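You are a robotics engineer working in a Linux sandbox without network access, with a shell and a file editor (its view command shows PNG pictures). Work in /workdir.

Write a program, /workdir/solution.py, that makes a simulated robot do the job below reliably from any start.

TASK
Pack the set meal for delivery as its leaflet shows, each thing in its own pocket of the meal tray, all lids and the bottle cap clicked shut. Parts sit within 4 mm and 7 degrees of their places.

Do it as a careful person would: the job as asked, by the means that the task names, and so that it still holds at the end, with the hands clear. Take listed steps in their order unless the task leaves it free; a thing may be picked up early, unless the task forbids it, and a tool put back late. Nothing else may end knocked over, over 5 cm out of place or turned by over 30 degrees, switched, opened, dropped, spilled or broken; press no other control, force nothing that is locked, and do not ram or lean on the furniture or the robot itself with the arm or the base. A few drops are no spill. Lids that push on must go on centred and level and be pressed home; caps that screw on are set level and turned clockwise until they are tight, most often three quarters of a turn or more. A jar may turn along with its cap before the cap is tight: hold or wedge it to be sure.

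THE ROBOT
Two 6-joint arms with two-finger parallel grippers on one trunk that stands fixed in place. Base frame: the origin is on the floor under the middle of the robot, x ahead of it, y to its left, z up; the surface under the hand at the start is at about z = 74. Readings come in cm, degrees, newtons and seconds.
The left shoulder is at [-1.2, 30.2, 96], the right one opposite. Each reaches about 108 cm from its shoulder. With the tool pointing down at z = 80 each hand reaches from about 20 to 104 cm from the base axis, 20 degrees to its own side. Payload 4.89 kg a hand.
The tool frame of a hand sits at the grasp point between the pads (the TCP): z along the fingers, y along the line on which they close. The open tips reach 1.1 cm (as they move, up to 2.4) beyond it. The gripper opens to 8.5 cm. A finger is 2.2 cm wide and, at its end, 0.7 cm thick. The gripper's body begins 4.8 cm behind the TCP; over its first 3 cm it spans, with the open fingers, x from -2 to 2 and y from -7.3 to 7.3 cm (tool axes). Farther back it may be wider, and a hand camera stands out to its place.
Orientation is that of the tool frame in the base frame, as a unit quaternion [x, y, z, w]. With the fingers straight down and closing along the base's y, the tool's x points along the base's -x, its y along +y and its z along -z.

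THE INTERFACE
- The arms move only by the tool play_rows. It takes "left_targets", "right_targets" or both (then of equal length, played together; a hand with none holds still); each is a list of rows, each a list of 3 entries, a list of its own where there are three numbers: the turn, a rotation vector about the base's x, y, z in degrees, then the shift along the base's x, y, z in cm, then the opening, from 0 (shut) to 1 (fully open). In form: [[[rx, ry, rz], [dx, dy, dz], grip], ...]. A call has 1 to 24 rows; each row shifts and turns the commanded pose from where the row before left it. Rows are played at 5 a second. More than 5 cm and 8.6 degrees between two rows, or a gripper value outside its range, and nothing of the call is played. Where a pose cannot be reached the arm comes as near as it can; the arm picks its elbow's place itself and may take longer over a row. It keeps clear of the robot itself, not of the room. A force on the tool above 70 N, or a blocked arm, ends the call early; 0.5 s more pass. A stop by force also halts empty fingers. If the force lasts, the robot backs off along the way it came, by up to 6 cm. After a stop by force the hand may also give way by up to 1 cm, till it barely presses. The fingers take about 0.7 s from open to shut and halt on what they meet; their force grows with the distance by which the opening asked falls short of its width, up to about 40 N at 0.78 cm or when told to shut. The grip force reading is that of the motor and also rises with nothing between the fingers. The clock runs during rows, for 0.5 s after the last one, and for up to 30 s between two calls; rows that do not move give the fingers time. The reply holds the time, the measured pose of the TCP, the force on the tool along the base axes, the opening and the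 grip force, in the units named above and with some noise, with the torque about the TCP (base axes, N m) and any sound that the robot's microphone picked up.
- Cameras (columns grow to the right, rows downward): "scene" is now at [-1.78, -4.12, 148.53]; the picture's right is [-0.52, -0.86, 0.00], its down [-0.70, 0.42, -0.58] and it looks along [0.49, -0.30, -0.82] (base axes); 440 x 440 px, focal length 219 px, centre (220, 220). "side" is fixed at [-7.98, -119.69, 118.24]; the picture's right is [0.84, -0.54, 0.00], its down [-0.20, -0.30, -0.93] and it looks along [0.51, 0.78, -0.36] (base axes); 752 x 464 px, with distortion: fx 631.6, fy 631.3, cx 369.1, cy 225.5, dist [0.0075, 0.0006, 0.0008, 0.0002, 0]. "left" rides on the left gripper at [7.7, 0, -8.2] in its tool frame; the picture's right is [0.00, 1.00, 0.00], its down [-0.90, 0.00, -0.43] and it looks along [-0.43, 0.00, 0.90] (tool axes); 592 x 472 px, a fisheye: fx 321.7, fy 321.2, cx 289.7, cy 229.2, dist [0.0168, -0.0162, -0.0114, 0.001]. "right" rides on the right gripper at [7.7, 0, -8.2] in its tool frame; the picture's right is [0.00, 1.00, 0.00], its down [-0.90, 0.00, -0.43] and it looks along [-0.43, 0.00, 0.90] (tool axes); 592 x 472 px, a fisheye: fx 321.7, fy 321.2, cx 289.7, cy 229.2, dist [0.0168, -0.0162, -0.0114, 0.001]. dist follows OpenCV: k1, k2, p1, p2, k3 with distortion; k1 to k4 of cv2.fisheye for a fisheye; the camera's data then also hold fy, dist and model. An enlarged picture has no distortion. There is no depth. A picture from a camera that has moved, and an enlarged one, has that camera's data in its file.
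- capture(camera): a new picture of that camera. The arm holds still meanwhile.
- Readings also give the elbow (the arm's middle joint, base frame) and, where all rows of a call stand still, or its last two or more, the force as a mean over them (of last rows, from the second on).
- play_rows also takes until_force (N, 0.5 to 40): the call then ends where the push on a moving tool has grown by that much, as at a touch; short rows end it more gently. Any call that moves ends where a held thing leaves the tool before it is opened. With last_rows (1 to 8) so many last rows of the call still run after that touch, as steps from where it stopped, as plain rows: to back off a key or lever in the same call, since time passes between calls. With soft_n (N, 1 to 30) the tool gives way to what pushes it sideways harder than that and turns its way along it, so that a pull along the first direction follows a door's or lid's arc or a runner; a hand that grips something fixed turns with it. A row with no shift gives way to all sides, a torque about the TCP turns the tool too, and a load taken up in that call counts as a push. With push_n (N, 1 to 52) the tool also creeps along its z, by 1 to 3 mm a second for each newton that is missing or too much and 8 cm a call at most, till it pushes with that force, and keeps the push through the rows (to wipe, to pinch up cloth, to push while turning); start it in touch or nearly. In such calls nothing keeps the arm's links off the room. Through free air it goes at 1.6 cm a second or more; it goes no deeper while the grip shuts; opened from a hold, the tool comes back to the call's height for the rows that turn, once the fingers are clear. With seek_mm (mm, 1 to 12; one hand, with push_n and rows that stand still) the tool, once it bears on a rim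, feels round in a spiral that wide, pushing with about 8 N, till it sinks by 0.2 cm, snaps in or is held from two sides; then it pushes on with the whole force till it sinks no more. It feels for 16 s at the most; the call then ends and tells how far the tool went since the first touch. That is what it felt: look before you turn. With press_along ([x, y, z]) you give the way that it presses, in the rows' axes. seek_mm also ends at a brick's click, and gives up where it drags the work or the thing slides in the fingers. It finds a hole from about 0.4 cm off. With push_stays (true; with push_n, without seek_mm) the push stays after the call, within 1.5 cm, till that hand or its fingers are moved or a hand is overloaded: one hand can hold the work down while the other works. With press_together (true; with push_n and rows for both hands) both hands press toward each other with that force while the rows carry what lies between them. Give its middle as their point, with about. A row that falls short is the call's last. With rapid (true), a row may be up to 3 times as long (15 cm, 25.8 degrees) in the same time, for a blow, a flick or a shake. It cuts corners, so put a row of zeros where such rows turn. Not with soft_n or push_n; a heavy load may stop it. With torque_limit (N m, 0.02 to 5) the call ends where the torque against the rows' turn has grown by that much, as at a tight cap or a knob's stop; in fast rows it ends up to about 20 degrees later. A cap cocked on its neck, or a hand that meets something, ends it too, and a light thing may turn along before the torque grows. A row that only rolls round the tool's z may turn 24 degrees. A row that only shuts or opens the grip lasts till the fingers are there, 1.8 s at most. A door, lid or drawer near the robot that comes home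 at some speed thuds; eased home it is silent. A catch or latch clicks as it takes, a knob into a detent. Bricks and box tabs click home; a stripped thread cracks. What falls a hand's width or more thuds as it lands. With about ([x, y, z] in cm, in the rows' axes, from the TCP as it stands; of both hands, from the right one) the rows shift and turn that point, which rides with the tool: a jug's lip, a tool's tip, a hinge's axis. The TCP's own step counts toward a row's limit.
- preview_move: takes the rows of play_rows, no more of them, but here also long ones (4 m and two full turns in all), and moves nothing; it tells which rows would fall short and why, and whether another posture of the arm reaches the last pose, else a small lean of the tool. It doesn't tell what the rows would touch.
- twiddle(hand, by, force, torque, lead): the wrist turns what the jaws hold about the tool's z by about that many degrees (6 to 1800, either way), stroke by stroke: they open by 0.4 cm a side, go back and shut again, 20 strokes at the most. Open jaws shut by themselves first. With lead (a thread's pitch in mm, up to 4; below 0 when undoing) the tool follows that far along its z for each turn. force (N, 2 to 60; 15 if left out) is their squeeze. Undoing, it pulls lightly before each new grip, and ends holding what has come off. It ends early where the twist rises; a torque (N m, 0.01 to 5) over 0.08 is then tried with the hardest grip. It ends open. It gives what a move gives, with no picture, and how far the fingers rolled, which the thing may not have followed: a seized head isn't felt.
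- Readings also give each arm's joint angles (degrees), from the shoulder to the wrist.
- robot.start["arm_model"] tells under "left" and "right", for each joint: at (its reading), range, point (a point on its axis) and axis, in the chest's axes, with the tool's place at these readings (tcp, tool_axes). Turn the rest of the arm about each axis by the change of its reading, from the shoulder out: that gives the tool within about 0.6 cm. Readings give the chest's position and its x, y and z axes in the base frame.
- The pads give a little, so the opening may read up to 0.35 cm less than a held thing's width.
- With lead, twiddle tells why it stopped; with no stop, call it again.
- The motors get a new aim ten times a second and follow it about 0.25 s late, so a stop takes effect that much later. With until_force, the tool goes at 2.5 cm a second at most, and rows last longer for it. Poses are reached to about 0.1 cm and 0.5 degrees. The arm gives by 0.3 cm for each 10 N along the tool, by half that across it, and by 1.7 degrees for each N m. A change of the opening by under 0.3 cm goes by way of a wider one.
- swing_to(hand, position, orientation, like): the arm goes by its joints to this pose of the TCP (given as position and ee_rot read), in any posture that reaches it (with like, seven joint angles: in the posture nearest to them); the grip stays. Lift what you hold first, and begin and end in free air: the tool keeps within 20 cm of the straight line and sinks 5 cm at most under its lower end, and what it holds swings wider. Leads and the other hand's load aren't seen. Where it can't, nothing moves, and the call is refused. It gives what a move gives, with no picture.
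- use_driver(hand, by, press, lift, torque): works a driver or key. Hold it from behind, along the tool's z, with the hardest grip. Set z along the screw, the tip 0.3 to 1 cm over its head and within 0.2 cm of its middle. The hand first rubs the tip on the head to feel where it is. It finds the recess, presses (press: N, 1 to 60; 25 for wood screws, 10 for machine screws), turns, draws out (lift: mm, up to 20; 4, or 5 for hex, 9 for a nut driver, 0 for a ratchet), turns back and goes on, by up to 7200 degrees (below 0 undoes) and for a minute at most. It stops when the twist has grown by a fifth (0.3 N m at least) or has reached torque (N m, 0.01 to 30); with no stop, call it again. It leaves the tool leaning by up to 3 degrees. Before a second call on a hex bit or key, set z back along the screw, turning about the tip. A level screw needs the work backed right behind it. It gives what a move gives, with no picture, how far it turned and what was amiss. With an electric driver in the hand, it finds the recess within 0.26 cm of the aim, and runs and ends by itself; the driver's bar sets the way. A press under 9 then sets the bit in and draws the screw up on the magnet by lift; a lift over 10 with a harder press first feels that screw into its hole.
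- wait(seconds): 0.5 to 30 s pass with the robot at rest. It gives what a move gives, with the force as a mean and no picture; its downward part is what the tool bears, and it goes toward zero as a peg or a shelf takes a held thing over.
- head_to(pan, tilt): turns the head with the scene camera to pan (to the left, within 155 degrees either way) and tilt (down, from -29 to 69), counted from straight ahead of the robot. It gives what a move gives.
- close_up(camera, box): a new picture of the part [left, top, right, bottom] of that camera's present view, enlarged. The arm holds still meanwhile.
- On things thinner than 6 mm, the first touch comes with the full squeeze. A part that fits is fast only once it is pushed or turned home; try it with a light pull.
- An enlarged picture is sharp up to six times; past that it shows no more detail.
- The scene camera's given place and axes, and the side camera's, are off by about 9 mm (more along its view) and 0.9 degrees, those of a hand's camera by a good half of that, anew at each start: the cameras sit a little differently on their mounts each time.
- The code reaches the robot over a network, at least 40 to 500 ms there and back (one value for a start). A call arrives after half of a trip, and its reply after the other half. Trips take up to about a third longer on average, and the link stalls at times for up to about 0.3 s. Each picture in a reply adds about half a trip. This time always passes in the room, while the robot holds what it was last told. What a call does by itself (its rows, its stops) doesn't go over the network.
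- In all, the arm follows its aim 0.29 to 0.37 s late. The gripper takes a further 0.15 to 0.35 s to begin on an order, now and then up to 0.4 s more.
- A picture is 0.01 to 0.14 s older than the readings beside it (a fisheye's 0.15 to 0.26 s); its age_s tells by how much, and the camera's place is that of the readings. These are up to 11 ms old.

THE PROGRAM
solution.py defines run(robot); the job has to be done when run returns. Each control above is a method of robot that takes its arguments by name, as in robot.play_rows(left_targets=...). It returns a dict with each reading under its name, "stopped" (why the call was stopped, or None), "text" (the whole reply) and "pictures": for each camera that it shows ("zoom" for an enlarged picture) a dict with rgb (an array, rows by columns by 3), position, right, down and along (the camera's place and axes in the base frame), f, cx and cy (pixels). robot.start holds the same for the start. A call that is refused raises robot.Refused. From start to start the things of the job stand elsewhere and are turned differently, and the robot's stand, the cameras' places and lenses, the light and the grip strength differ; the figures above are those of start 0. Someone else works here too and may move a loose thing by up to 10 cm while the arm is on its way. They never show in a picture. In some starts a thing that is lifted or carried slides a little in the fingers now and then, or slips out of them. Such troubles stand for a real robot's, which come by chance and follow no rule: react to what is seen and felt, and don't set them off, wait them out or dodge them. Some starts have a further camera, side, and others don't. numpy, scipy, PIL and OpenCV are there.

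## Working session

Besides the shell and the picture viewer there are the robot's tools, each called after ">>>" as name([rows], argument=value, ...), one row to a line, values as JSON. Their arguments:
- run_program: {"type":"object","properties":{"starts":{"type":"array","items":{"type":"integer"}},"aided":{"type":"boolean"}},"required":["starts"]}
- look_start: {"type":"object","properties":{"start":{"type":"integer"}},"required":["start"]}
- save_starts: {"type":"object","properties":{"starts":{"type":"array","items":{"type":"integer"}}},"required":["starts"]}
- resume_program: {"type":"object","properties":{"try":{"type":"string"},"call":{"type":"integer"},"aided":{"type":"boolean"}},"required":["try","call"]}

Start 0 reads:
time_s: 0.0
left_position: [55.89, -4.03, 106.38]
left_ee_rot: [0.0, 1.0, 0.0, 0.0]
left_wrist_force: [-0.8, 0.1, -1.0]
left_wrist_torque: [-0.01, -0.01, 0.01]
left_opening: 8.52
left_finger_force: 0.1
left_joint angles: [31.3, 24.4, 0.0, 71.6, 96.0, 90.0, 31.4]
left_elbow: [20.62, 32.23, 134.86]
right_position: [37.95, -52.51, 107.51]
right_ee_rot: [-0.001, 1.0, -0.001, 0.0]
right_wrist_force: [0.7, 0.0, 0.6]
right_wrist_torque: [-0.02, 0.0, -0.01]
right_opening: 8.53
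right_finger_force: 0.1
right_joint angles: [-41.7, -25.5, 0.0, 119.4, 93.9, 90.0, -41.8]
right_elbow: [-7.33, -29.2, 134.6]
chest position: [-0.02, -0.0, 95.99]
chest axes: [[1.0, 0.0004, 0.0], [-0.0004, 1.0, 0.0], [0.0, 0.0, 1.0]]
head pan, tilt: [-31.1, 54.9]
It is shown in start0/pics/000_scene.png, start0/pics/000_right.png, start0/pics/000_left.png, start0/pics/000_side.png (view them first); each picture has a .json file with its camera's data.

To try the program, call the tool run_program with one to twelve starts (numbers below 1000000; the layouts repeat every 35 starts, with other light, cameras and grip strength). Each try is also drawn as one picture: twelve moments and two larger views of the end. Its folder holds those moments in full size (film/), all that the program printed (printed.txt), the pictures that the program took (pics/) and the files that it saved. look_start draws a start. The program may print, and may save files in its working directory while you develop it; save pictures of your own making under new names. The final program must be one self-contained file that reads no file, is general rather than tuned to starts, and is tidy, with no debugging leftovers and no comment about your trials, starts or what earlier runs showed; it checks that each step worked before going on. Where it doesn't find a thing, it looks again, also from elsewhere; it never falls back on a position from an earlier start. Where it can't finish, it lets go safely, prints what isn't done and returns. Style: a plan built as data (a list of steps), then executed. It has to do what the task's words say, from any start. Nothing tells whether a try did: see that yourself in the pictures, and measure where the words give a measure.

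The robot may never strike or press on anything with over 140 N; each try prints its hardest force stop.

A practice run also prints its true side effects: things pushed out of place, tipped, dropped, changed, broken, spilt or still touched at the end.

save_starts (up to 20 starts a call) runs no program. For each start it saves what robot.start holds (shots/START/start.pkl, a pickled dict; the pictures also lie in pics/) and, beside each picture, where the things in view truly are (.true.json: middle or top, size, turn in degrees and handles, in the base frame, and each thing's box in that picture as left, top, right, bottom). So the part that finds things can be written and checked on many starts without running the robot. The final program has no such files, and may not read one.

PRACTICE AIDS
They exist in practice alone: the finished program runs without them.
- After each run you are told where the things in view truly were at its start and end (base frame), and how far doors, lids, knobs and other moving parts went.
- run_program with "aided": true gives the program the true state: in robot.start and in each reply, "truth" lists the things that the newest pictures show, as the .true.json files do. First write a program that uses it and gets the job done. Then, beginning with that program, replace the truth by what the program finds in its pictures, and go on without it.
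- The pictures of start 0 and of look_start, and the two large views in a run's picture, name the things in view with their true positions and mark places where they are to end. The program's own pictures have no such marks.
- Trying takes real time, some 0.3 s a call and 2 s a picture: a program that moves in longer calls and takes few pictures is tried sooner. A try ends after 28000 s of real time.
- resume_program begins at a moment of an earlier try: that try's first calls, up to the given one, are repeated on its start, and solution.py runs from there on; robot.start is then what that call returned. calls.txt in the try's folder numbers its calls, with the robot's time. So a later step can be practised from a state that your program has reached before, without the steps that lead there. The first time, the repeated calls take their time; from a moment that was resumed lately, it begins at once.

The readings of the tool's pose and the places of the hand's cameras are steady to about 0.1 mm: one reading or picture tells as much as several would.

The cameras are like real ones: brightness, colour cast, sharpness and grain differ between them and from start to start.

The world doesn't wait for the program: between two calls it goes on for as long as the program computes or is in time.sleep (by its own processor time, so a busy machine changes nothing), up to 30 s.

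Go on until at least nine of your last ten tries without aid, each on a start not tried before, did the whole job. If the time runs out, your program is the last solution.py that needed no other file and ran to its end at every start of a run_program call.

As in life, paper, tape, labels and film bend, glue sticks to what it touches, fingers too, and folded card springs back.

```bash
cd /workdir; ls -laR . | head -50; cat start0/pics/*.json; nproc; free -g
```

```text
.:
total 16
drwxr-xr-x  4 agent agent 4096 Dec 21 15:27 .
drwxr-xr-x 22 root  root  4096 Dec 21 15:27 ..
drwxr-xr-x  2 agent agent 4096 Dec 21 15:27 pics
drwxr-xr-x  3 agent agent 4096 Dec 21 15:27 start0

./pics:
total 8
drwxr-xr-x 2 agent agent 4096 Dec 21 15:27 .
drwxr-xr-x 4 agent agent 4096 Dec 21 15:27 ..

./start0:
total 12
drwxr-xr-x 3 agent agent 4096 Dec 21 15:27 .
drwxr-xr-x 4 agent agent 4096 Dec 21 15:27 ..
drwxr-xr-x 2 agent agent 4096 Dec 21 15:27 pics

./start0/pics:
total 1588
drwxr-xr-x 2 agent agent   4096 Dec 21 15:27 .
drwxr-xr-x 3 agent agent   4096 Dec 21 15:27 ..
-rw-r--r-- 1 agent agent    266 Jan  1  1970 000_left.json
-rw-r--r-- 1 agent agent 386298 Jan  1  1970 000_left.png
-rw-r--r-- 1 agent agent    270 Jan  1  1970 000_right.json
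-rw-r--r-- 1 agent agent 409848 Jan  1  1970 000_right.png
-rw-r--r-- 1 agent agent    197 Jan  1  1970 000_scene.json
-rw-r--r-- 1 agent agent 290446 Jan  1  1970 000_scene.png
-rw-r--r-- 1 agent agent    275 Jan  1  1970 000_side.json
-rw-r--r-- 1 agent agent 505685 Jan  1  1970 000_side.png
{"position": [48.15, -4.03, 114.54], "right": [0.0006, 1.0, 0.0], "down": [0.9024, -0.0005, 0.431], "along": [0.4309, -0.0003, -0.9024], "f": 321.7, "cx": 289.7, "cy": 229.2, "fy": 321.2, "dist": [0.0168, -0.0162, -0.0114, 0.001], "model": "fisheye", "age_s": 0.183}{"position": [30.36, -52.6, 115.6], "right": [-0.0002, 1.0, -0.0017], "down": [0.9022, 0.0009, 0.4314], "along": [0.4314, -0.0014, -0.9022], "f": 321.7, "cx": 289.7, "cy": 229.2, "fy": 321.2, "dist": [0.0168, -0.0162, -0.0114, 0.001], "model": "fisheye", "age_s": 0.217}{"position": [-1.78, -4.12, 148.53], "right": [-0.5168, -0.8561, 0.0], "down": [-0.7001, 0.4226, -0.5756], "along": [0.4927, -0.2975, -0.8178], "f": 218.9, "cx": 220.0, "cy": 220.0, "age_s": 0.048}{"position": [-7.98, -119.69, 118.24], "right": [0.8387, -0.5446, 0.0], "down": [-0.1978, -0.3046, -0.9317], "along": [0.5074, 0.7814, -0.3632], "f": 631.6, "cx": 369.1, "cy": 225.5, "fy": 631.3, "dist": [0.0075, 0.0006, 0.0008, 0.0002, 0], "model": "radial", "age_s": 0.104}2
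               total        used        free      shared  buff/cache   available
Mem:               3           0           3           0           0           3
Swap:              0           0           0
```

View /workdir/start0/pics/000_scene.png

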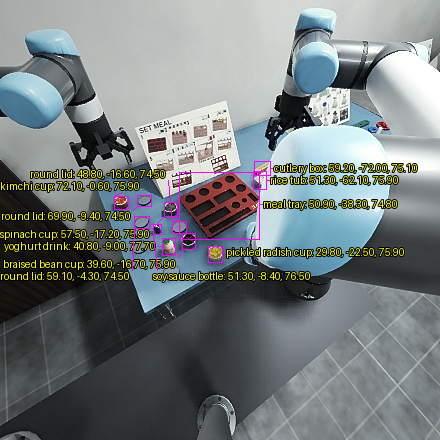

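View /workdir/start0/pics/000_right.png

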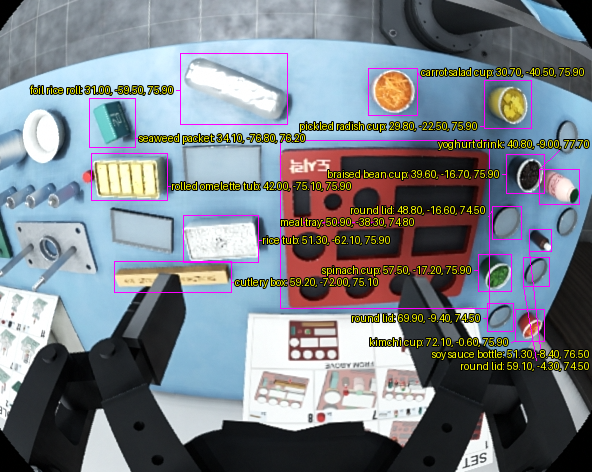

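View /workdir/start0/pics/000_left.png

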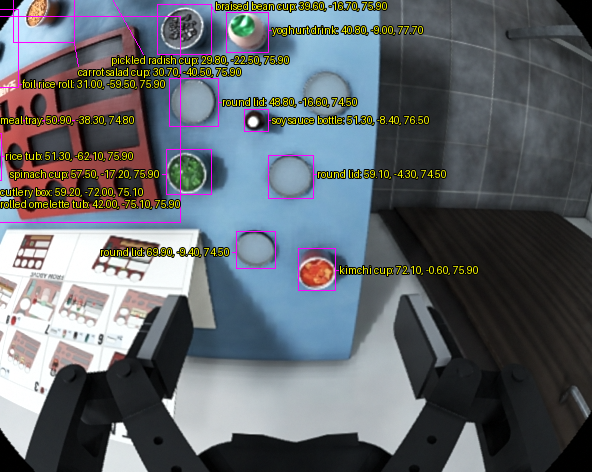

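View /workdir/start0/pics/000_side.png

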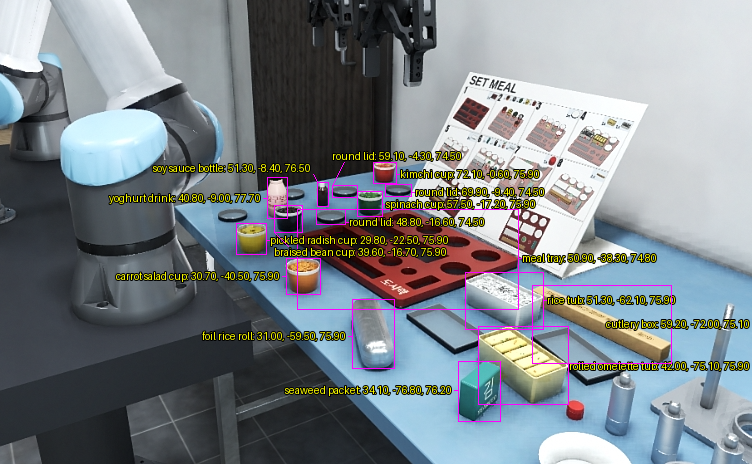

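>>> save_starts(starts=[0,1,2,3,4,5,6,7,8,9,10,11,12,13,14,15,16,17,18,19])

```text
shots/0: start.pkl, pics/000_scene.true.json, pics/000_right.true.json, pics/000_left.true.json, pics/000_side.true.json
shots/1: start.pkl, pics/000_scene.true.json, pics/000_right.true.json, pics/000_left.true.json, pics/000_side.true.json
shots/2: start.pkl, pics/000_scene.true.json, pics/000_right.true.json, pics/000_left.true.json, pics/000_side.true.json
shots/3: start.pkl, pics/000_scene.true.json, pics/000_right.true.json, pics/000_left.true.json, pics/000_side.true.json
shots/4: start.pkl, pics/000_scene.true.json, pics/000_right.true.json, pics/000_left.true.json, pics/000_side.true.json
shots/5: start.pkl, pics/000_scene.true.json, pics/000_right.true.json, pics/000_left.true.json, pics/000_side.true.json
shots/6: start.pkl, pics/000_scene.true.json, pics/000_right.true.json, pics/000_left.true.json, pics/000_side.true.json
shots/7: start.pkl, pics/000_scene.true.json, pics/000_right.true.json, pics/000_left.true.json, pics/000_side.true.json
shots/8: start.pkl, pics/000_scene.true.json, pics/000_right.true.json, pics/000_left.true.json, pics/000_side.true.json
shots/9: start.pkl, pics/000_scene.true.json, pics/000_right.true.json, pics/000_left.true.json, pics/000_side.true.json
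shots/10: start.pkl, pics/000_scene.true.json, pics/000_right.true.json, pics/000_left.true.json, pics/000_side.true.json
shots/11: start.pkl, pics/000_scene.true.json, pics/000_right.true.json, pics/000_left.true.json, pics/000_side.true.json
shots/12: start.pkl, pics/000_scene.true.json, pics/000_right.true.json, pics/000_left.true.json, pics/000_side.true.json
shots/13: start.pkl, pics/000_scene.true.json, pics/000_right.true.json, pics/000_left.true.json, pics/000_side.true.json
shots/14: start.pkl, pics/000_scene.true.json, pics/000_right.true.json, pics/000_left.true.json, pics/000_side.true.json
shots/15: start.pkl, pics/000_scene.true.json, pics/000_right.true.json, pics/000_left.true.json, pics/000_side.true.json
shots/16: start.pkl, pics/000_scene.true.json, pics/000_right.true.json, pics/000_left.true.json, pics/000_side.true.json
shots/17: start.pkl, pics/000_scene.true.json, pics/000_right.true.json, pics/000_left.true.json, pics/000_side.true.json
shots/18: start.pkl, pics/000_scene.true.json, pics/000_right.true.json, pics/000_left.true.json, pics/000_side.true.json
shots/19: start.pkl, pics/000_scene.true.json, pics/000_right.true.json, pics/000_left.true.json, pics/000_side.true.json
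```

```bash
cd /workdir; ls shots shots/0 shots/0/pics; cat shots/0/pics/*right.true.json; python3 -c "
import pickle
s=pickle.load(open('shots/0/start.pkl','rb'))
for k,v in s.items():
    if k!='pictures': print(k,':',v)
"; python3 -V; python3 -c "import cv2,numpy,scipy;print(cv2.__version__,numpy.__version__,scipy.__version__)"; pip list 2>/dev/null
```

```text
shots:
0
1
10
11
12
13
14
15
16
17
18
19
2
3
4
5
6
7
8
9

shots/0:
pics
start.pkl

shots/0/pics:
000_left.json
000_left.png
000_left.true.json
000_right.json
000_right.png
000_right.true.json
000_scene.json
000_scene.png
000_scene.true.json
000_side.json
000_side.png
000_side.true.json
{"time_s": 0.0, "things": [{"name": "meal tray", "centre": [50.9, -38.3, 74.8], "size": [30.0, 25.3, 1.6], "yaw": -87.0, "tilt": 0, "foot_top_z": [74.0, 75.6], "box": [280, 140, 489, 308]}, {"name": "kimchi cup", "centre": [72.1, -0.6, 75.9], "size": [5.1, 5.1, 3.8], "yaw": 76.0, "tilt": 0, "foot_top_z": [74.0, 77.8], "box": [515, 309, 544, 341]}, {"name": "pickled radish cup", "centre": [29.8, -22.5, 75.9], "size": [5.1, 5.1, 3.8], "yaw": -156.0, "tilt": 0, "foot_top_z": [74.0, 77.8], "box": [484, 80, 531, 128]}, {"name": "spinach cup", "centre": [57.5, -17.2, 75.9], "size": [5.1, 5.1, 3.8], "yaw": 36.0, "tilt": 0, "foot_top_z": [74.0, 77.8], "box": [478, 254, 511, 291]}, {"name": "braised bean cup", "centre": [39.6, -16.7, 75.9], "size": [5.1, 5.1, 3.8], "yaw": 98.0, "tilt": 0, "foot_top_z": [74.0, 77.8], "box": [506, 154, 544, 193]}, {"name": "carrot salad cup", "centre": [30.7, -40.5, 75.9], "size": [5.1, 5.1, 3.8], "yaw": -179.0, "tilt": 0, "foot_top_z": [74.0, 77.8], "box": [368, 68, 417, 115]}, {"name": "rice tub", "centre": [51.3, -62.1, 75.9], "size": [10.0, 5.2, 3.8], "yaw": -84.0, "tilt": 0, "foot_top_z": [74.0, 77.8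], "box": [183, 215, 258, 262]}, {"name": "rolled omelette tub", "centre": [42.0, -75.1, 75.9], "size": [10.0, 5.2, 3.8], "yaw": -93.0, "tilt": 0, "foot_top_z": [74.0, 77.8], "box": [91, 153, 167, 200]}, {"name": "foil rice roll", "centre": [31.0, -59.5, 75.9], "size": [12.8, 4.0, 3.8], "yaw": -114.0, "tilt": 0, "foot_top_z": [74.0, 77.8], "box": [180, 53, 287, 124]}, {"name": "yoghurt drink", "centre": [40.8, -9.0, 77.7], "size": [3.8, 3.8, 7.5], "yaw": -103.0, "tilt": 0, "foot_top_z": [74.0, 81.5], "box": [539, 169, 579, 204]}, {"name": "soy sauce bottle", "centre": [51.3, -8.4, 76.5], "size": [2.4, 2.4, 5.0], "yaw": 49.0, "tilt": 0, "foot_top_z": [74.0, 79.0], "box": [529, 229, 551, 251]}, {"name": "seaweed packet", "centre": [34.1, -76.8, 76.2], "size": [2.2, 5.2, 4.5], "yaw": 107.0, "tilt": 0, "foot_top_z": [74.0, 78.5], "box": [89, 98, 135, 147]}, {"name": "cutlery box", "centre": [59.2, -72.0, 75.1], "size": [20.0, 2.4, 2.2], "yaw": 96.0, "tilt": 0, "foot_top_z": [74.0, 76.2], "box": [114, 261, 231, 292]}, {"name": "round lid", "centre": [48.8, -16.6, 74.5], "size": [5.7, 5.7, 1.0], "yaw": -93.0, "tilt": 0, "foot_top_z": [74.0, 75.0], "box": [492, 206, 521, 239]}, {"name": "round lid", "centre": [69.9, -9.4, 74.5], "size": [5.7, 5.7, 1.0], "yaw": 56.0, "tilt": 0, "foot_top_z": [74.0, 75.0], "box": [487, 303, 513, 331]}, {"name": "round lid", "centre": [59.1, -4.3, 74.5], "size": [5.7, 5.7, 1.0], "yaw": -94.0, "tilt": 0, "foot_top_z": [74.0, 75.0], "box": [523, 257, 549, 286]}]}stopped : None
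text : time_s: 0.0
left_position: [55.89, -4.03, 106.38]
left_ee_rot: [0.0, 1.0, 0.0, 0.0]
left_wrist_force: [-0.8, 0.1, -1.0]
left_wrist_torque: [-0.01, -0.01, 0.01]
left_opening: 8.52
left_finger_force: 0.1
left_joint angles: [31.3, 24.4, 0.0, 71.6, 96.0, 90.0, 31.4]
left_elbow: [20.62, 32.23, 134.86]
right_position: [37.95, -52.51, 107.51]
right_ee_rot: [-0.001, 1.0, -0.001, 0.0]
right_wrist_force: [0.7, 0.0, 0.6]
right_wrist_torque: [-0.02, 0.0, -0.01]
right_opening: 8.53
right_finger_force: 0.1
right_joint angles: [-41.7, -25.5, 0.0, 119.4, 93.9, 90.0, -41.8]
right_elbow: [-7.33, -29.2, 134.6]
chest position: [-0.02, -0.0, 95.99]
chest axes: [[1.0, 0.0004, 0.0], [-0.0004, 1.0, 0.0], [0.0, 0.0, 1.0]]
head pan, tilt: [-31.1, 54.9]
time_s : 0.0
left_position : [55.89, -4.03, 106.38]
left_ee_rot : [0.0, 1.0, 0.0, 0.0]
left_wrist_force : [-0.8, 0.1, -1.0]
left_wrist_torque : [-0.01, -0.01, 0.01]
left_opening : 8.52
left_finger_force : 0.1
left_joint angles : [31.3, 24.4, 0.0, 71.6, 96.0, 90.0, 31.4]
left_elbow : [20.62, 32.23, 134.86]
right_position : [37.95, -52.51, 107.51]
right_ee_rot : [-0.001, 1.0, -0.001, 0.0]
right_wrist_force : [0.7, 0.0, 0.6]
right_wrist_torque : [-0.02, 0.0, -0.01]
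right_opening : 8.53
right_finger_force : 0.1
right_joint angles : [-41.7, -25.5, 0.0, 119.4, 93.9, 90.0, -41.8]
right_elbow : [-7.33, -29.2, 134.6]
chest position : [-0.02, -0.0, 95.99]
chest axes : [[1.0, 0.0004, 0.0], [-0.0004, 1.0, 0.0], [0.0, 0.0, 1.0]]
head pan, tilt : [-31.1, 54.9]
arm_model : {'left': {'at': [31.33, 24.45, 0.0, 71.56, 96.01, 90.0, 31.35], 'range': [[-170.0, 170.0], [-95.0, 112.0], [0.0, 0.0], [2.0, 164.0], [-66.0, 273.0], [-170.0, 170.0], [-175.0, 175.0]], 'point': [[6.0, 42.0, 0.0], [-1.17, 30.21, 0.0], [-1.17, 30.21, 0.0], [20.66, 32.26, 38.69], [53.96, 11.99, 34.58], [47.36, 1.14, 34.58], [55.9, -4.06, 24.58]], 'axis': [[0.0, 0.0, -1.0], [0.5199, 0.8542, 0.0], [0.0, 0.0, 0.0], [0.5199, 0.8542, 0.0], [-0.5199, -0.8542, 0.0], [0.8542, -0.5199, 0.0], [0.0001, 0.0, 1.0]], 'slides': [False, False, False, False, False, False, False], 'tcp': [55.9, -4.06, 10.38], 'tool_axes': [[-1.0, -0.0004, 0.0001], [-0.0004, 1.0, 0.0], [-0.0001, 0.0, -1.0]]}, 'right': {'at': [-41.71, -25.52, 0.0, 119.38, 93.94, 90.04, -41.76], 'range': [[-170.0, 170.0], [-95.0, 112.0], [0.0, 0.0], [2.0, 164.0], [-66.0, 273.0], [-170.0, 170.0], [-175.0, 175.0]], 'point': [[6.0, -42.0, 0.0], [15.18, -31.7, 0.0], [15.18, -31.7, 0.0], [-7.2, -29.29, 38.35], [21.99, -55.32, 35.71], [30.44, -45.84, 35.71], [37.91, -52.5, 25.72]], 'axis': [[0.0, 0.0, 1.0], [0.6653, 0.7465, 0.0], [0.0, 0.0, 0.0], [0.6653, 0.7465, 0.0], [-0.6653, -0.7465, 0.0], [-0.7465, 0.6653, -0.0013], [0.0005, -0.0014, -1.0]], 'slides': [False, False, False, False, False, False, False], 'tcp': [37.92, -52.52, 11.52], 'tool_axes': [[-1.0, -0.0009, -0.0005], [-0.0009, 1.0, -0.0014], [0.0005, -0.0014, -1.0]]}}
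Python 3.13.15
4.12.0 2.3.5 1.16.1
```

```bash
cd /workdir; cat > mont.py <<'E'
import sys,cv2,numpy as np
def mont(files,out,cols=3,scale=1.0,labels=True):
    ims=[]
    for f in files:
        im=cv2.imread(f) if isinstance(f,str) else f
        if im is None: continue
        if scale!=1: im=cv2.resize(im,None,fx=scale,fy=scale,interpolation=cv2.INTER_AREA if scale<1 else cv2.INTER_CUBIC)
        im=im.copy()
        if labels and isinstance(f,str): cv2.putText(im,f[-32:],(3,14),0,0.45,(0,255,255),1)
        ims.append(im)
    h=max(i.shape[0] for i in ims);w=max(i.shape[1] for i in ims)
    rows=(len(ims)+cols-1)//cols
    M=np.zeros((rows*h,cols*w,3),np.uint8)
    for k,i in enumerate(ims):
        M[k//cols*h:k//cols*h+i.shape[0],k%cols*w:k%cols*w+i.shape[1]]=i
    cv2.imwrite(out,M)
if __name__=='__main__':
    mont(sys.argv[4:],sys.argv[1],int(sys.argv[2]),float(sys.argv[3]))
E
python3 mont.py /tmp/m.png 3 1 shots/{1,2,3,4,5,6,7,8,9}/pics/000_right.png
python3 mont.py /tmp/m2.png 4 1 shots/{1,2,3,4,5,6,7,8,9,10,11,12}/pics/000_scene.png
python3 -c "
import pickle,json,glob
for i in range(20):
    s=pickle.load(open(f'shots/{i}/start.pkl','rb'))
    print(i,s['left_position'],s['right_position'],s['chest position'],s['head pan, tilt'],list(s['pictures']), s['left_ee_rot'],s['right_ee_rot'])
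names={}
for i in range(20):
    T={}
    for f in glob.glob(f'shots/{i}/pics/*.true.json'):
        for t in json.load(open(f))['things']:
            T[(t['name'],tuple(t['centre']))]=t
    print('---',i)
    for k in sorted(T):
        t=T[k]
        if i<4 or t['name'] in('meal tray',): print('  ',t['name'],t['centre'],t['size'],t['yaw'],t['tilt'])
        names.setdefault(t['name'],set()).add(tuple(t['size']))
print(names)
"
```

```text
0 [55.89, -4.03, 106.38] [37.95, -52.51, 107.51] [-0.02, -0.0, 95.99] [-31.1, 54.9] ['scene', 'right', 'left', 'side'] [0.0, 1.0, 0.0, 0.0] [-0.001, 1.0, -0.001, 0.0]
1 [64.05, 27.68, 100.51] [65.64, -23.57, 105.86] [-0.0, -0.0, 96.0] [3.7, 49.8] ['scene', 'right', 'left', 'side'] [0.0, 1.0, 0.0, 0.0] [0.0, 1.0, 0.0, 0.0]
2 [64.01, 21.78, 102.21] [69.78, -34.64, 102.35] [-0.0, -0.02, 96.02] [-2.3, 46.9] ['scene', 'right', 'left', 'side'] [0.0, 1.0, 0.0, 0.0] [-0.001, 1.0, -0.002, 0.001]
3 [46.69, -8.34, 98.92] [34.98, -90.1, 101.67] [-0.0, 0.0, 95.99] [-34.0, 50.2] ['scene', 'right', 'left', 'side'] [0.0, 1.0, 0.0, 0.0] [0.0, 1.0, 0.0, 0.0]
4 [64.28, 17.18, 107.15] [59.86, -37.19, 107.04] [-0.02, 0.0, 96.01] [0.5, 47.0] ['scene', 'right', 'left', 'side'] [0.0, 1.0, 0.0, 0.0] [-0.001, 1.0, -0.002, 0.001]
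5 [56.01, -2.11, 101.65] [39.42, -47.13, 101.57] [-0.0, -0.0, 96.01] [-40.7, 49.5] ['scene', 'right', 'left', 'side'] [0.0, 1.0, 0.0, 0.0] [0.0, 1.0, 0.0, 0.0]
6 [38.17, -7.05, 107.95] [47.44, -59.18, 100.57] [0.01, 0.0, 96.01] [-31.7, 52.3] ['scene', 'right', 'left', 'side'] [0.0, 1.0, 0.0, 0.0] [0.0, 1.0, 0.0, 0.0]
7 [59.18, 19.27, 98.74] [70.33, -33.42, 103.6] [-0.01, -0.01, 96.0] [1.0, 52.1] ['scene', 'right', 'left', 'side'] [0.0, 1.0, 0.0, 0.0] [0.0, 1.0, 0.0, 0.0]
8 [56.01, -2.25, 108.18] [16.57, -80.54, 107.02] [-0.01, -0.0, 96.01] [-35.4, 53.5] ['scene', 'right', 'left', 'side'] [0.0, 1.0, 0.0, 0.0] [0.0, 1.0, 0.0, 0.0]
9 [62.23, 23.04, 99.62] [60.63, -35.76, 108.33] [0.0, 0.0, 96.01] [-4.0, 45.0] ['scene', 'right', 'left', 'side'] [0.0, 1.0, 0.0, 0.0] [0.0, 1.0, 0.0, 0.0]
10 [50.26, 24.82, 106.77] [66.18, -26.76, 107.78] [0.0, 0.0, 95.99] [4.3, 51.8] ['scene', 'right', 'left', 'side'] [0.0, 1.0, 0.0, 0.0] [0.0, 1.0, 0.0, 0.0]
11 [61.43, 24.13, 108.31] [59.01, -25.7, 103.21] [-0.0, -0.01, 96.01] [2.4, 53.9] ['scene', 'right', 'left', 'side'] [0.0, 1.0, 0.0, 0.0] [0.0, 1.0, 0.0, 0.0]
12 [55.91, -4.12, 108.18] [52.74, -56.1, 107.37] [0.0, 0.01, 96.02] [-33.4, 54.4] ['scene', 'right', 'left', 'side'] [0.0, 1.0, 0.0, 0.0] [0.0, 1.0, 0.0, 0.001]
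13 [46.55, -9.08, 99.17] [29.11, -76.64, 97.79] [0.01, -0.01, 96.0] [-36.1, 55.9] ['scene', 'right', 'left', 'side'] [0.0, 1.0, 0.0, 0.0] [0.0, 1.0, 0.0, 0.0]
14 [53.65, 16.21, 105.38] [48.62, -37.11, 103.55] [0.0, 0.0, 96.0] [-3.4, 54.0] ['scene', 'right', 'left', 'side'] [-0.001, 1.0, 0.0, 0.0] [0.0, 1.0, 0.0, 0.0]
15 [53.78, 15.85, 107.14] [50.26, -35.16, 104.48] [0.01, 0.0, 95.99] [-1.4, 52.7] ['scene', 'right', 'left', 'side'] [0.0, 1.0, 0.0, 0.0] [0.0, 1.0, 0.0, 0.0]
16 [54.42, 13.41, 106.39] [58.57, -37.13, 101.33] [-0.01, -0.02, 96.0] [4.8, 53.1] ['scene', 'right', 'left', 'side'] [0.0, 1.0, 0.0, 0.0] [0.0, 1.0, 0.0, 0.0]
17 [70.77, 37.36, 103.2] [54.32, -13.83, 107.18] [-0.01, -0.01, 96.01] [12.3, 48.4] ['scene', 'right', 'left', 'side'] [0.0, 1.0, 0.0, 0.0] [0.0, 1.0, 0.0, 0.0]
18 [52.81, 18.78, 99.15] [50.97, -23.3, 108.5] [-0.01, 0.0, 95.99] [-1.2, 48.1] ['scene', 'right', 'left', 'side'] [0.0, 1.0, 0.0, 0.0] [0.0, 1.0, 0.0, 0.0]
19 [54.88, 11.39, 100.66] [61.42, -33.03, 101.19] [0.01, -0.02, 96.01] [0.1, 49.1] ['scene', 'right', 'left', 'side'] [0.0, 1.0, 0.0, 0.0] [0.0, 1.0, 0.0, 0.0]
--- 0
   braised bean cup [39.6, -16.7, 75.9] [5.1, 5.1, 3.8] 98.0 0
   carrot salad cup [30.7, -40.5, 75.9] [5.1, 5.1, 3.8] -179.0 0
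   cutlery box [59.2, -72.0, 75.1] [20.0, 2.4, 2.2] 96.0 0
   foil rice roll [31.0, -59.5, 75.9] [12.8, 4.0, 3.8] -114.0 0
   kimchi cup [72.1, -0.6, 75.9] [5.1, 5.1, 3.8] 76.0 0
   meal tray [50.9, -38.3, 74.8] [30.0, 25.3, 1.6] -87.0 0
   pickled radish cup [29.8, -22.5, 75.9] [5.1, 5.1, 3.8] -156.0 0
   rice tub [51.3, -62.1, 75.9] [10.0, 5.2, 3.8] -84.0 0
   rolled omelette tub [42.0, -75.1, 75.9] [10.0, 5.2, 3.8] -93.0 0
   round lid [48.8, -16.6, 74.5] [5.7, 5.7, 1.0] -93.0 0
   round lid [59.1, -4.3, 74.5] [5.7, 5.7, 1.0] -94.0 0
   round lid [69.9, -9.4, 74.5] [5.7, 5.7, 1.0] 56.0 0
   seaweed packet [34.1, -76.8, 76.2] [2.2, 5.2, 4.5] 107.0 0
   soy sauce bottle [51.3, -8.4, 76.5] [2.4, 2.4, 5.0] 49.0 0
   spinach cup [57.5, -17.2, 75.9] [5.1, 5.1, 3.8] 36.0 0
   yoghurt drink [40.8, -9.0, 77.7] [3.8, 3.8, 7.5] -103.0 0
--- 1
   braised bean cup [44.6, 9.4, 75.9] [5.1, 5.1, 3.8] 39.0 0
   carrot salad cup [47.2, 38.7, 75.9] [5.1, 5.1, 3.8] -94.0 0
   cutlery box [76.5, -25.8, 75.1] [20.0, 2.4, 2.2] 90.0 0
   foil rice roll [45.2, -8.0, 75.9] [12.8, 4.0, 3.8] -92.0 0
   kimchi cup [55.7, 38.3, 75.9] [5.1, 5.1, 3.8] -65.0 0
   meal tray [62.9, 5.8, 74.8] [30.0, 25.3, 1.6] -89.0 0
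   pickled radish cup [46.9, 28.6, 75.9] [5.1, 5.1, 3.8] -57.0 0
   rice tub [67.7, -17.7, 75.9] [10.0, 5.2, 3.8] 66.0 0
   rolled omelette tub [45.4, -22.1, 75.9] [10.0, 5.2, 3.8] -102.0 0
   round lid [69.7, 29.2, 74.5] [5.7, 5.7, 1.0] -118.0 0
   round lid [76.0, 45.4, 74.5] [5.7, 5.7, 1.0] 118.0 0
   round lid [79.9, 32.6, 74.5] [5.7, 5.7, 1.0] -27.0 0
   seaweed packet [50.8, -36.5, 76.2] [2.2, 5.2, 4.5] -31.0 0
   soy sauce bottle [43.2, 46.1, 76.5] [2.4, 2.4, 5.0] 162.0 0
   spinach cup [65.2, 37.8, 75.9] [5.1, 5.1, 3.8] -94.0 0
   yoghurt drink [88.0, 45.1, 77.7] [3.8, 3.8, 7.5] -88.0 0
--- 2
   braised bean cup [65.7, 17.8, 75.9] [5.1, 5.1, 3.8] -90.0 0
   carrot salad cup [56.1, 27.3, 75.9] [5.1, 5.1, 3.8] -168.0 0
   cutlery box [96.0, -39.5, 75.1] [20.0, 2.4, 2.2] 74.0 0
   foil rice roll [53.8, -17.7, 75.9] [12.8, 4.0, 3.8] 84.0 0
   kimchi cup [54.1, 37.0, 75.9] [5.1, 5.1, 3.8] 116.0 0
   meal tray [72.0, -2.6, 74.8] [30.0, 25.3, 1.6] -89.0 0
   pickled radish cup [58.5, 18.5, 75.9] [5.1, 5.1, 3.8] -83.0 0
   rice tub [76.6, -25.9, 75.9] [10.0, 5.2, 3.8] -75.0 0
   rolled omelette tub [65.4, -42.0, 75.9] [10.0, 5.2, 3.8] -118.0 0
   round lid [65.1, 27.5, 74.5] [5.7, 5.7, 1.0] -179.0 0
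   round lid [80.8, 26.8, 74.5] [5.7, 5.7, 1.0] -91.0 0
   round lid [86.1, 18.3, 74.5] [5.7, 5.7, 1.0] -104.0 0
   seaweed packet [56.1, -42.1, 76.2] [2.2, 5.2, 4.5] -11.0 0
   soy sauce bottle [55.0, 9.6, 76.5] [2.4, 2.4, 5.0] 124.0 0
   spinach cup [74.8, 18.5, 75.9] [5.1, 5.1, 3.8] -114.0 0
   yoghurt drink [83.9, 34.8, 77.7] [3.8, 3.8, 7.5] 108.0 0
--- 3
   braised bean cup [38.4, -27.9, 75.9] [5.1, 5.1, 3.8] -168.0 0
   carrot salad cup [31.2, -26.1, 75.9] [5.1, 5.1, 3.8] 0.0 0
   cutlery box [75.8, -78.0, 75.1] [20.0, 2.4, 2.2] 30.0 0
   foil rice roll [28.5, -66.5, 75.9] [12.8, 4.0, 3.8] -75.0 0
   kimchi cup [64.7, -8.8, 75.9] [5.1, 5.1, 3.8] 168.0 0
   meal tray [48.9, -49.3, 74.8] [30.0, 25.3, 1.6] -90.0 0
   pickled radish cup [29.3, -35.5, 75.9] [5.1, 5.1, 3.8] 129.0 0
   rice tub [52.6, -71.8, 75.9] [10.0, 5.2, 3.8] -79.0 0
   rolled omelette tub [42.7, -85.3, 75.9] [10.0, 5.2, 3.8] 87.0 0
   round lid [47.4, -28.8, 74.5] [5.7, 5.7, 1.0] -73.0 0
   round lid [61.6, -18.6, 74.5] [5.7, 5.7, 1.0] 114.0 0
   round lid [61.8, -28.2, 74.5] [5.7, 5.7, 1.0] -103.0 0
   seaweed packet [33.4, -80.9, 76.2] [2.2, 5.2, 4.5] 86.0 0
   soy sauce bottle [28.2, -47.5, 76.5] [2.4, 2.4, 5.0] 162.0 0
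   spinach cup [38.5, -18.0, 75.9] [5.1, 5.1, 3.8] 150.0 0
   yoghurt drink [39.5, -7.8, 77.7] [3.8, 3.8, 7.5] -155.0 0
--- 4
   meal tray [73.9, -3.9, 74.8] [30.0, 25.3, 1.6] -95.0 0
--- 5
   meal tray [52.0, -54.3, 74.8] [30.0, 25.3, 1.6] -89.0 0
--- 6
   meal tray [52.5, -41.8, 74.8] [30.0, 25.3, 1.6] -3.0 0
--- 7
   meal tray [56.7, 2.7, 74.8] [30.0, 25.3, 1.6] -93.0 0
--- 8
   meal tray [46.4, -43.0, 74.8] [30.0, 25.3, 1.6] -87.0 0
--- 9
   meal tray [75.3, -5.3, 74.8] [30.0, 25.3, 1.6] -2.0 0
--- 10
   meal tray [65.4, 7.1, 74.8] [30.0, 25.3, 1.6] 44.0 0
--- 11
   meal tray [69.3, 0.8, 74.8] [30.0, 25.3, 1.6] -42.0 0
--- 12
   meal tray [47.5, -38.1, 74.8] [30.0, 25.3, 1.6] -92.0 0
--- 13
   meal tray [47.4, -44.5, 74.8] [30.0, 25.3, 1.6] -89.0 0
--- 14
   meal tray [51.5, -2.5, 74.8] [30.0, 25.3, 1.6] -93.0 0
--- 15
   meal tray [69.2, -11.6, 74.8] [30.0, 25.3, 1.6] -46.0 0
--- 16
   meal tray [68.7, -1.6, 74.8] [30.0, 25.3, 1.6] -45.0 0
--- 17
   meal tray [67.0, 12.7, 74.8] [30.0, 25.3, 1.6] -45.0 0
--- 18
   meal tray [71.4, -3.4, 74.8] [30.0, 25.3, 1.6] -90.0 0
--- 19
   meal tray [67.0, -8.5, 74.8] [30.0, 25.3, 1.6] -45.0 0
{'braised bean cup': {(5.1, 5.1, 3.8)}, 'carrot salad cup': {(5.1, 5.1, 3.8)}, 'cutlery box': {(20.0, 2.4, 2.2)}, 'foil rice roll': {(12.8, 4.0, 3.8)}, 'kimchi cup': {(5.1, 5.1, 3.8)}, 'meal tray': {(30.0, 25.3, 1.6)}, 'pickled radish cup': {(5.1, 5.1, 3.8)}, 'rice tub': {(10.0, 5.2, 3.8)}, 'rolled omelette tub': {(10.0, 5.2, 3.8)}, 'round lid': {(5.7, 5.7, 1.0)}, 'seaweed packet': {(2.2, 5.2, 4.5)}, 'soy sauce bottle': {(2.4, 2.4, 5.0)}, 'spinach cup': {(5.1, 5.1, 3.8)}, 'yoghurt drink': {(3.8, 3.8, 7.5)}}
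```

View /tmp/m.png

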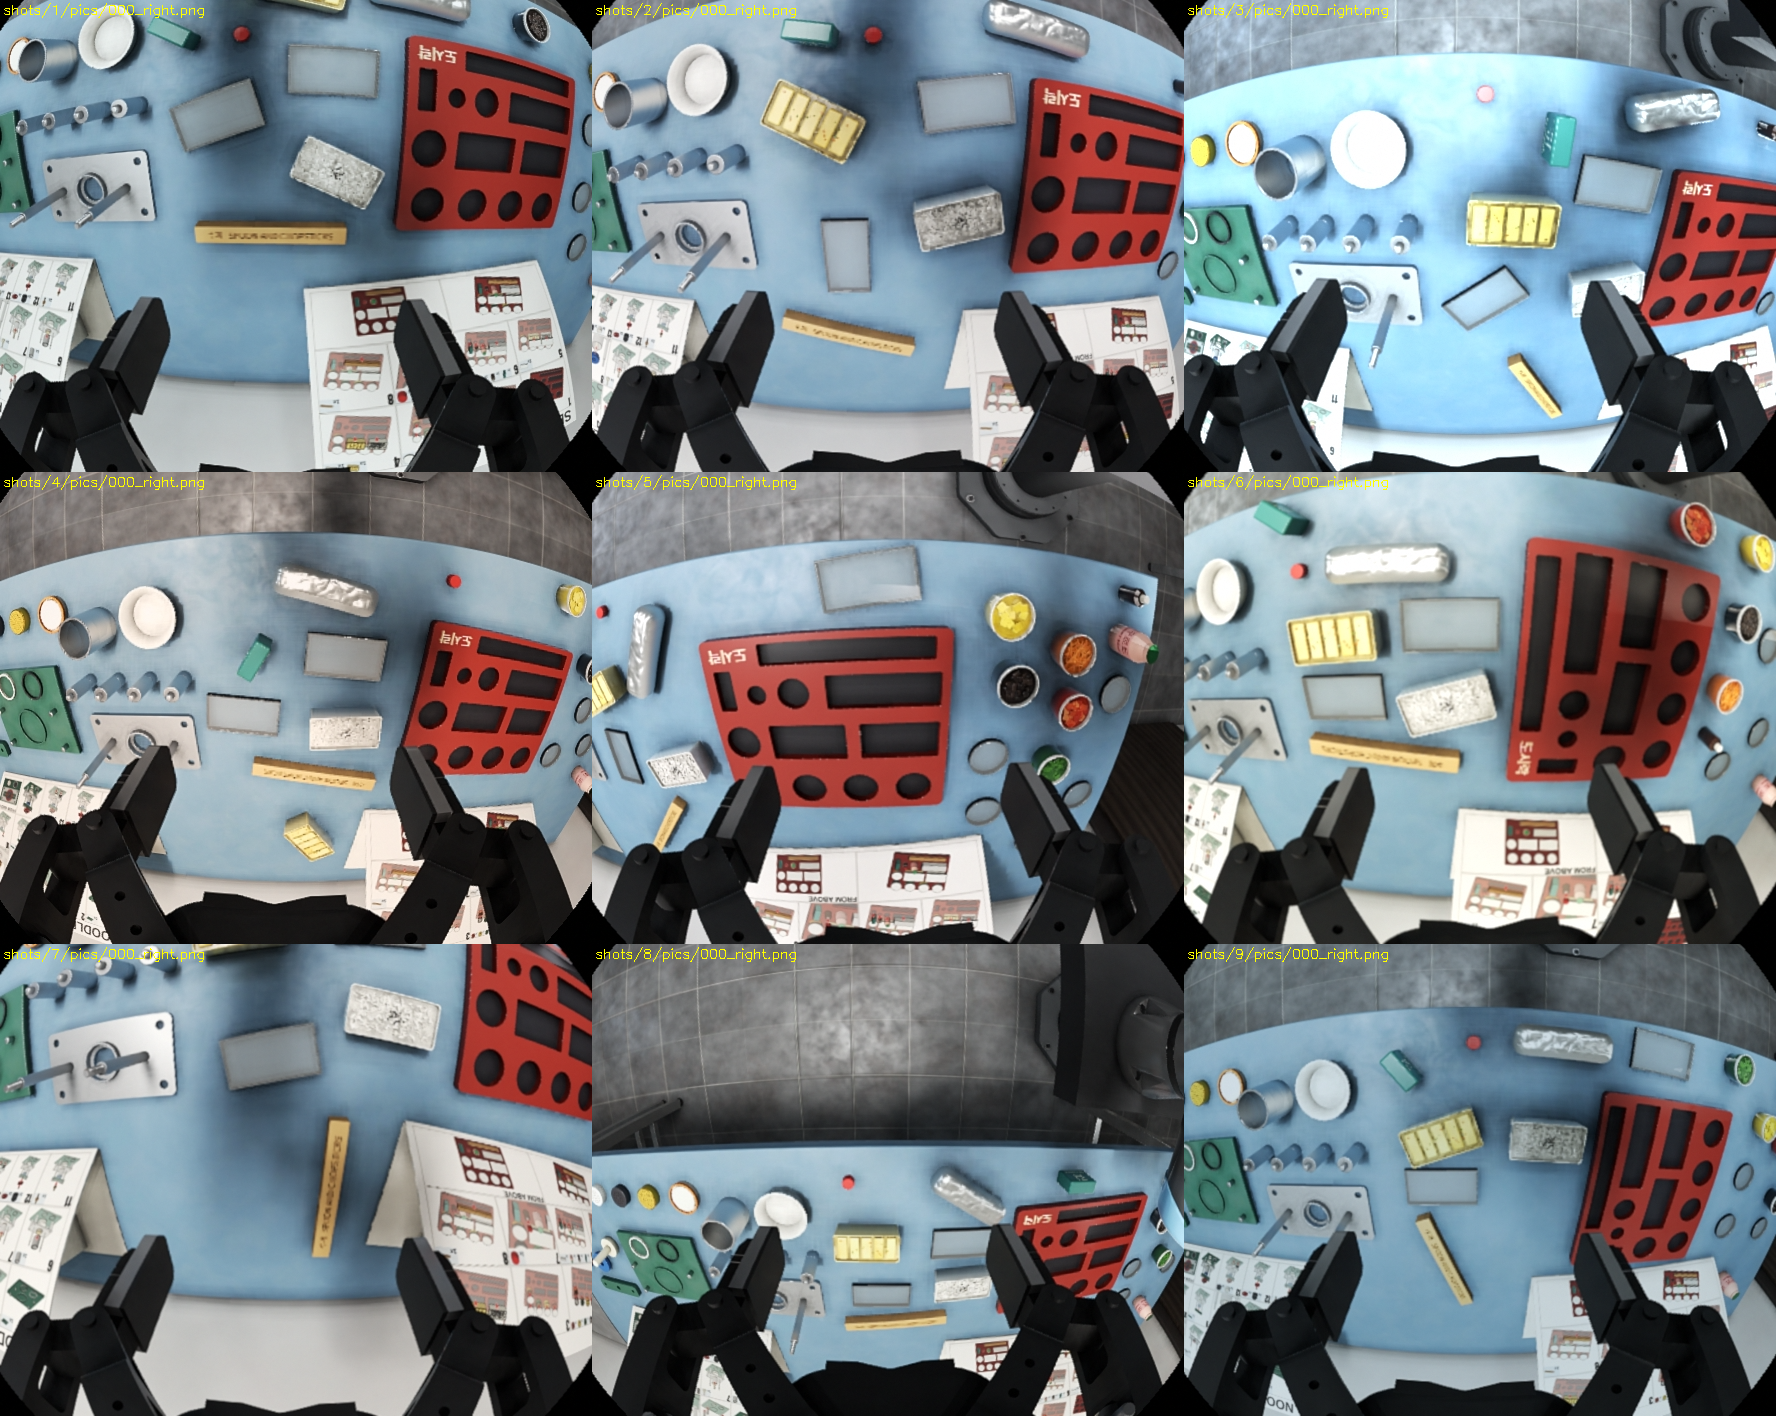

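View /tmp/m2.png

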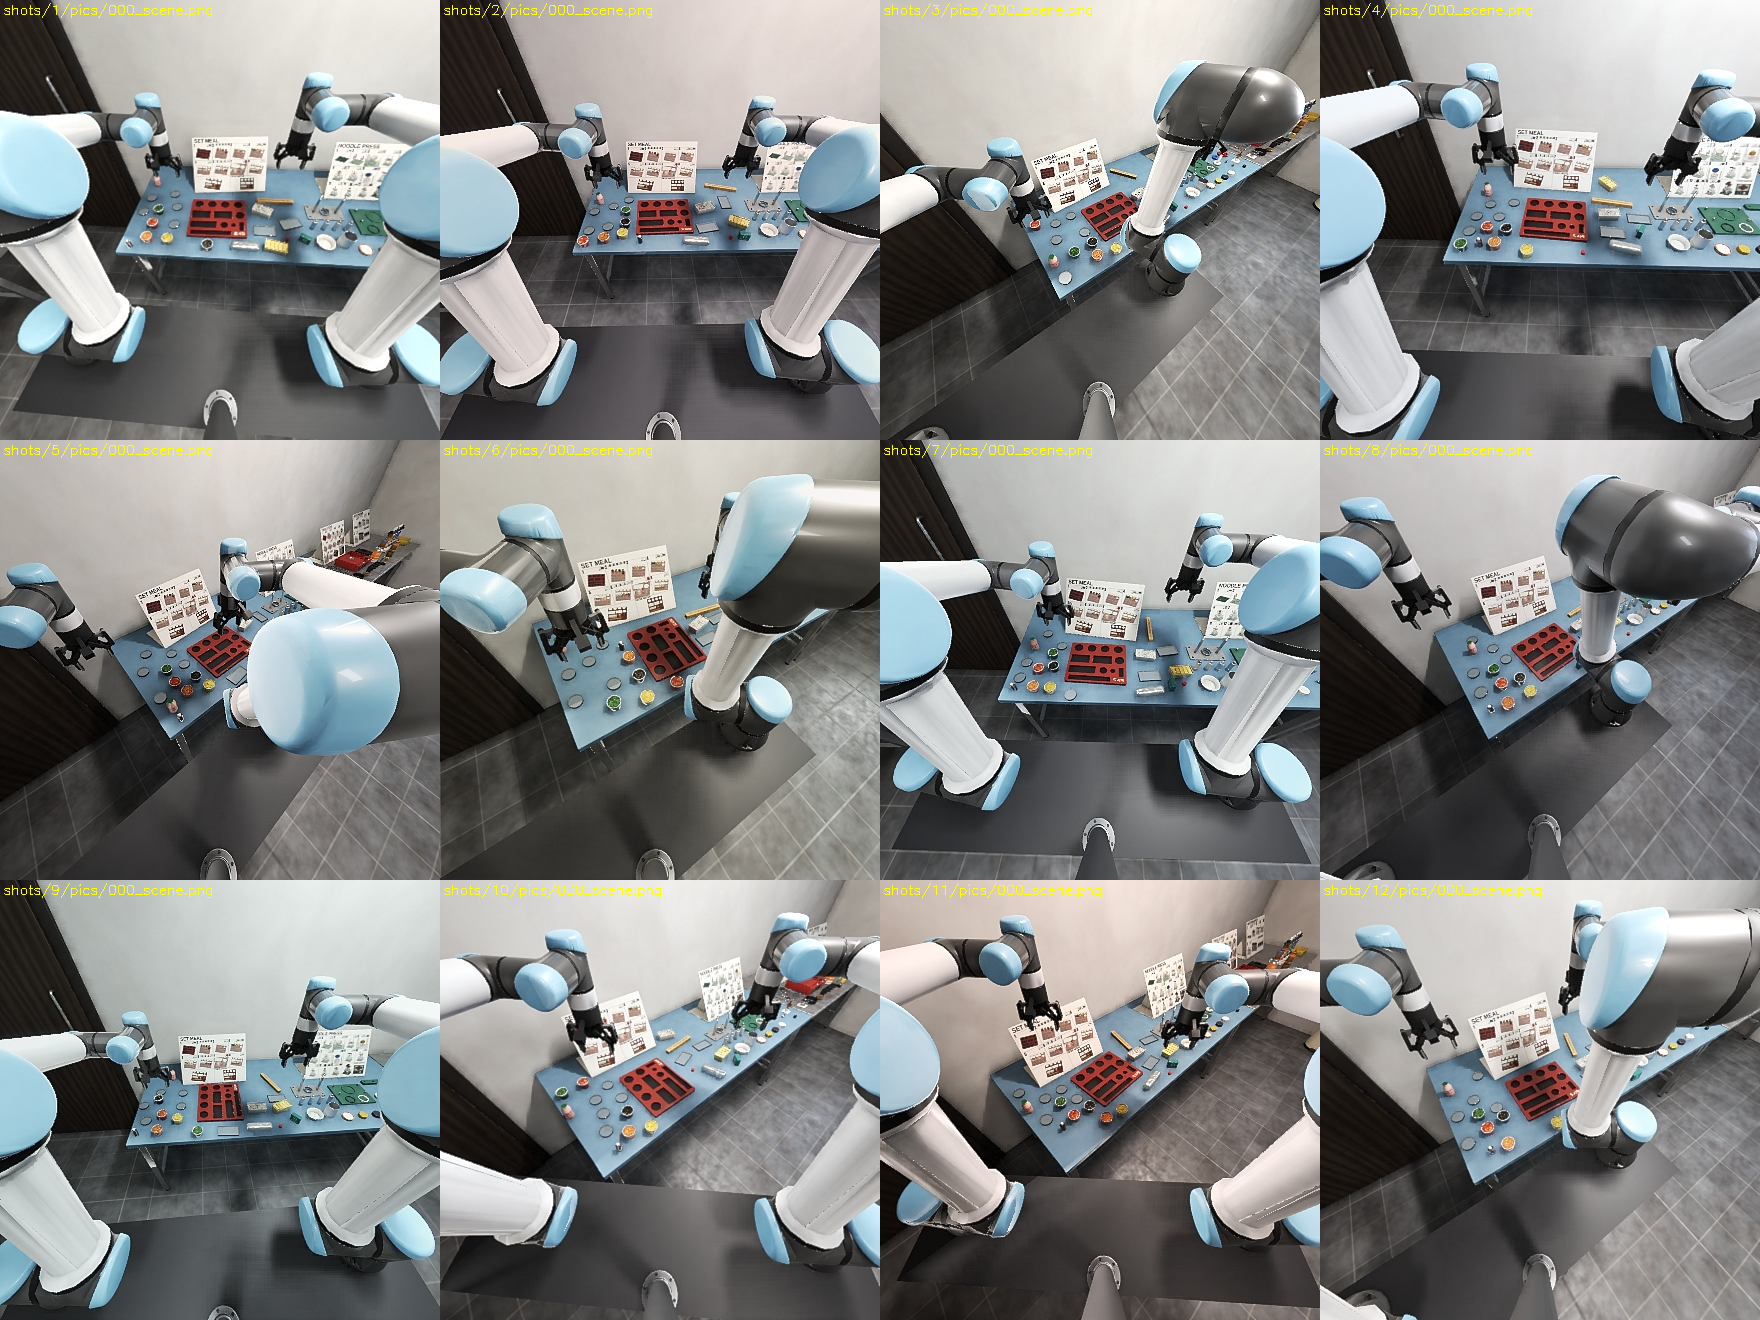

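```bash
cd /workdir; cat > solution.py <<'E'
import numpy as np
def run(robot):
    print(dir(robot))
    r=robot.close_up(camera="scene",box=[185,130,275,200]); print(r['text'], {k:(v if k!='rgb' else v.shape) for k,v in r['pictures']['zoom'].items()})
    r=robot.close_up(camera="side",box=[0,0,752,464]); print(r['text'])
    r=robot.play_rows(right_targets=[[[0,0,0],[0,0,1],1]]); print(r['text'], list(r['pictures']))
    r=robot.swing_to(hand='right',position=[62,5,104],orientation=[0,0.866,0,0.5]); print(r['text'])
    r=robot.capture(camera='right'); print(r['text'])
    r=robot.close_up(camera="right",box=[150,60,450,330]); print(r['text'])
E
```

```text
(no output)
```

>>> look_start(start=1)

```text
time_s: 0.0
left_position: [64.05, 27.68, 100.51]
left_ee_rot: [0.0, 1.0, 0.0, 0.0]
left_wrist_force: [0.6, 0.0, -0.7]
left_wrist_torque: [0.0, -0.02, -0.01]
left_opening: 8.55
left_finger_force: 0.0
left_joint angles: [0.9, 15.1, 0.0, 93.2, 108.3, 90.0, 1.0]
left_elbow: [17.07, 41.14, 136.76]
right_position: [65.64, -23.57, 105.86]
right_ee_rot: [0.0, 1.0, 0.0, 0.0]
right_wrist_force: [-0.5, -0.4, -0.5]
right_wrist_torque: [0.0, -0.03, 0.01]
right_opening: 8.52
right_finger_force: 0.1
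right_joint angles: [4.7, 16.8, 0.0, 82.9, 99.8, 90.0, 4.7]
right_elbow: [18.04, -40.49, 136.67]
chest position: [-0.0, -0.0, 96.0]
chest axes: [[1.0, 0.0004, 0.0], [-0.0004, 1.0, 0.0], [0.0, 0.0, 1.0]]
head pan, tilt: [3.7, 49.8]
pictures: runs/002_start1/pics/000_scene.png, runs/002_start1/pics/000_right.png, runs/002_start1/pics/000_left.png, runs/002_start1/pics/000_side.png
```

```bash
cd /workdir; cat > solution.py <<'E'
import numpy as np
def run(robot):
    print(dir(robot))
    r=robot.close_up(camera="scene",box=[190,130,270,200]); print(r['text'], {k:(v if k!='rgb' else v.shape) for k,v in r['pictures']['zoom'].items()})
    r=robot.play_rows(right_targets=[[[0,0,0],[0,0,1],1]]); print(r['text'], list(r['pictures']))
    r=robot.swing_to(hand='right',position=[66,5,104],orientation=[0,0.94,0,0.342]); print(r['text'])
    r=robot.capture(camera='right'); print(r['text'])
    for b in ([140,60,300,220],[290,60,450,220],[140,200,300,360],[290,200,450,360]):
        r=robot.close_up(camera="right",box=b); print(r['text'], {k:(v if k!='rgb' else v.shape) for k,v in r['pictures']['zoom'].items()})
E
```

```text
(no output)
```

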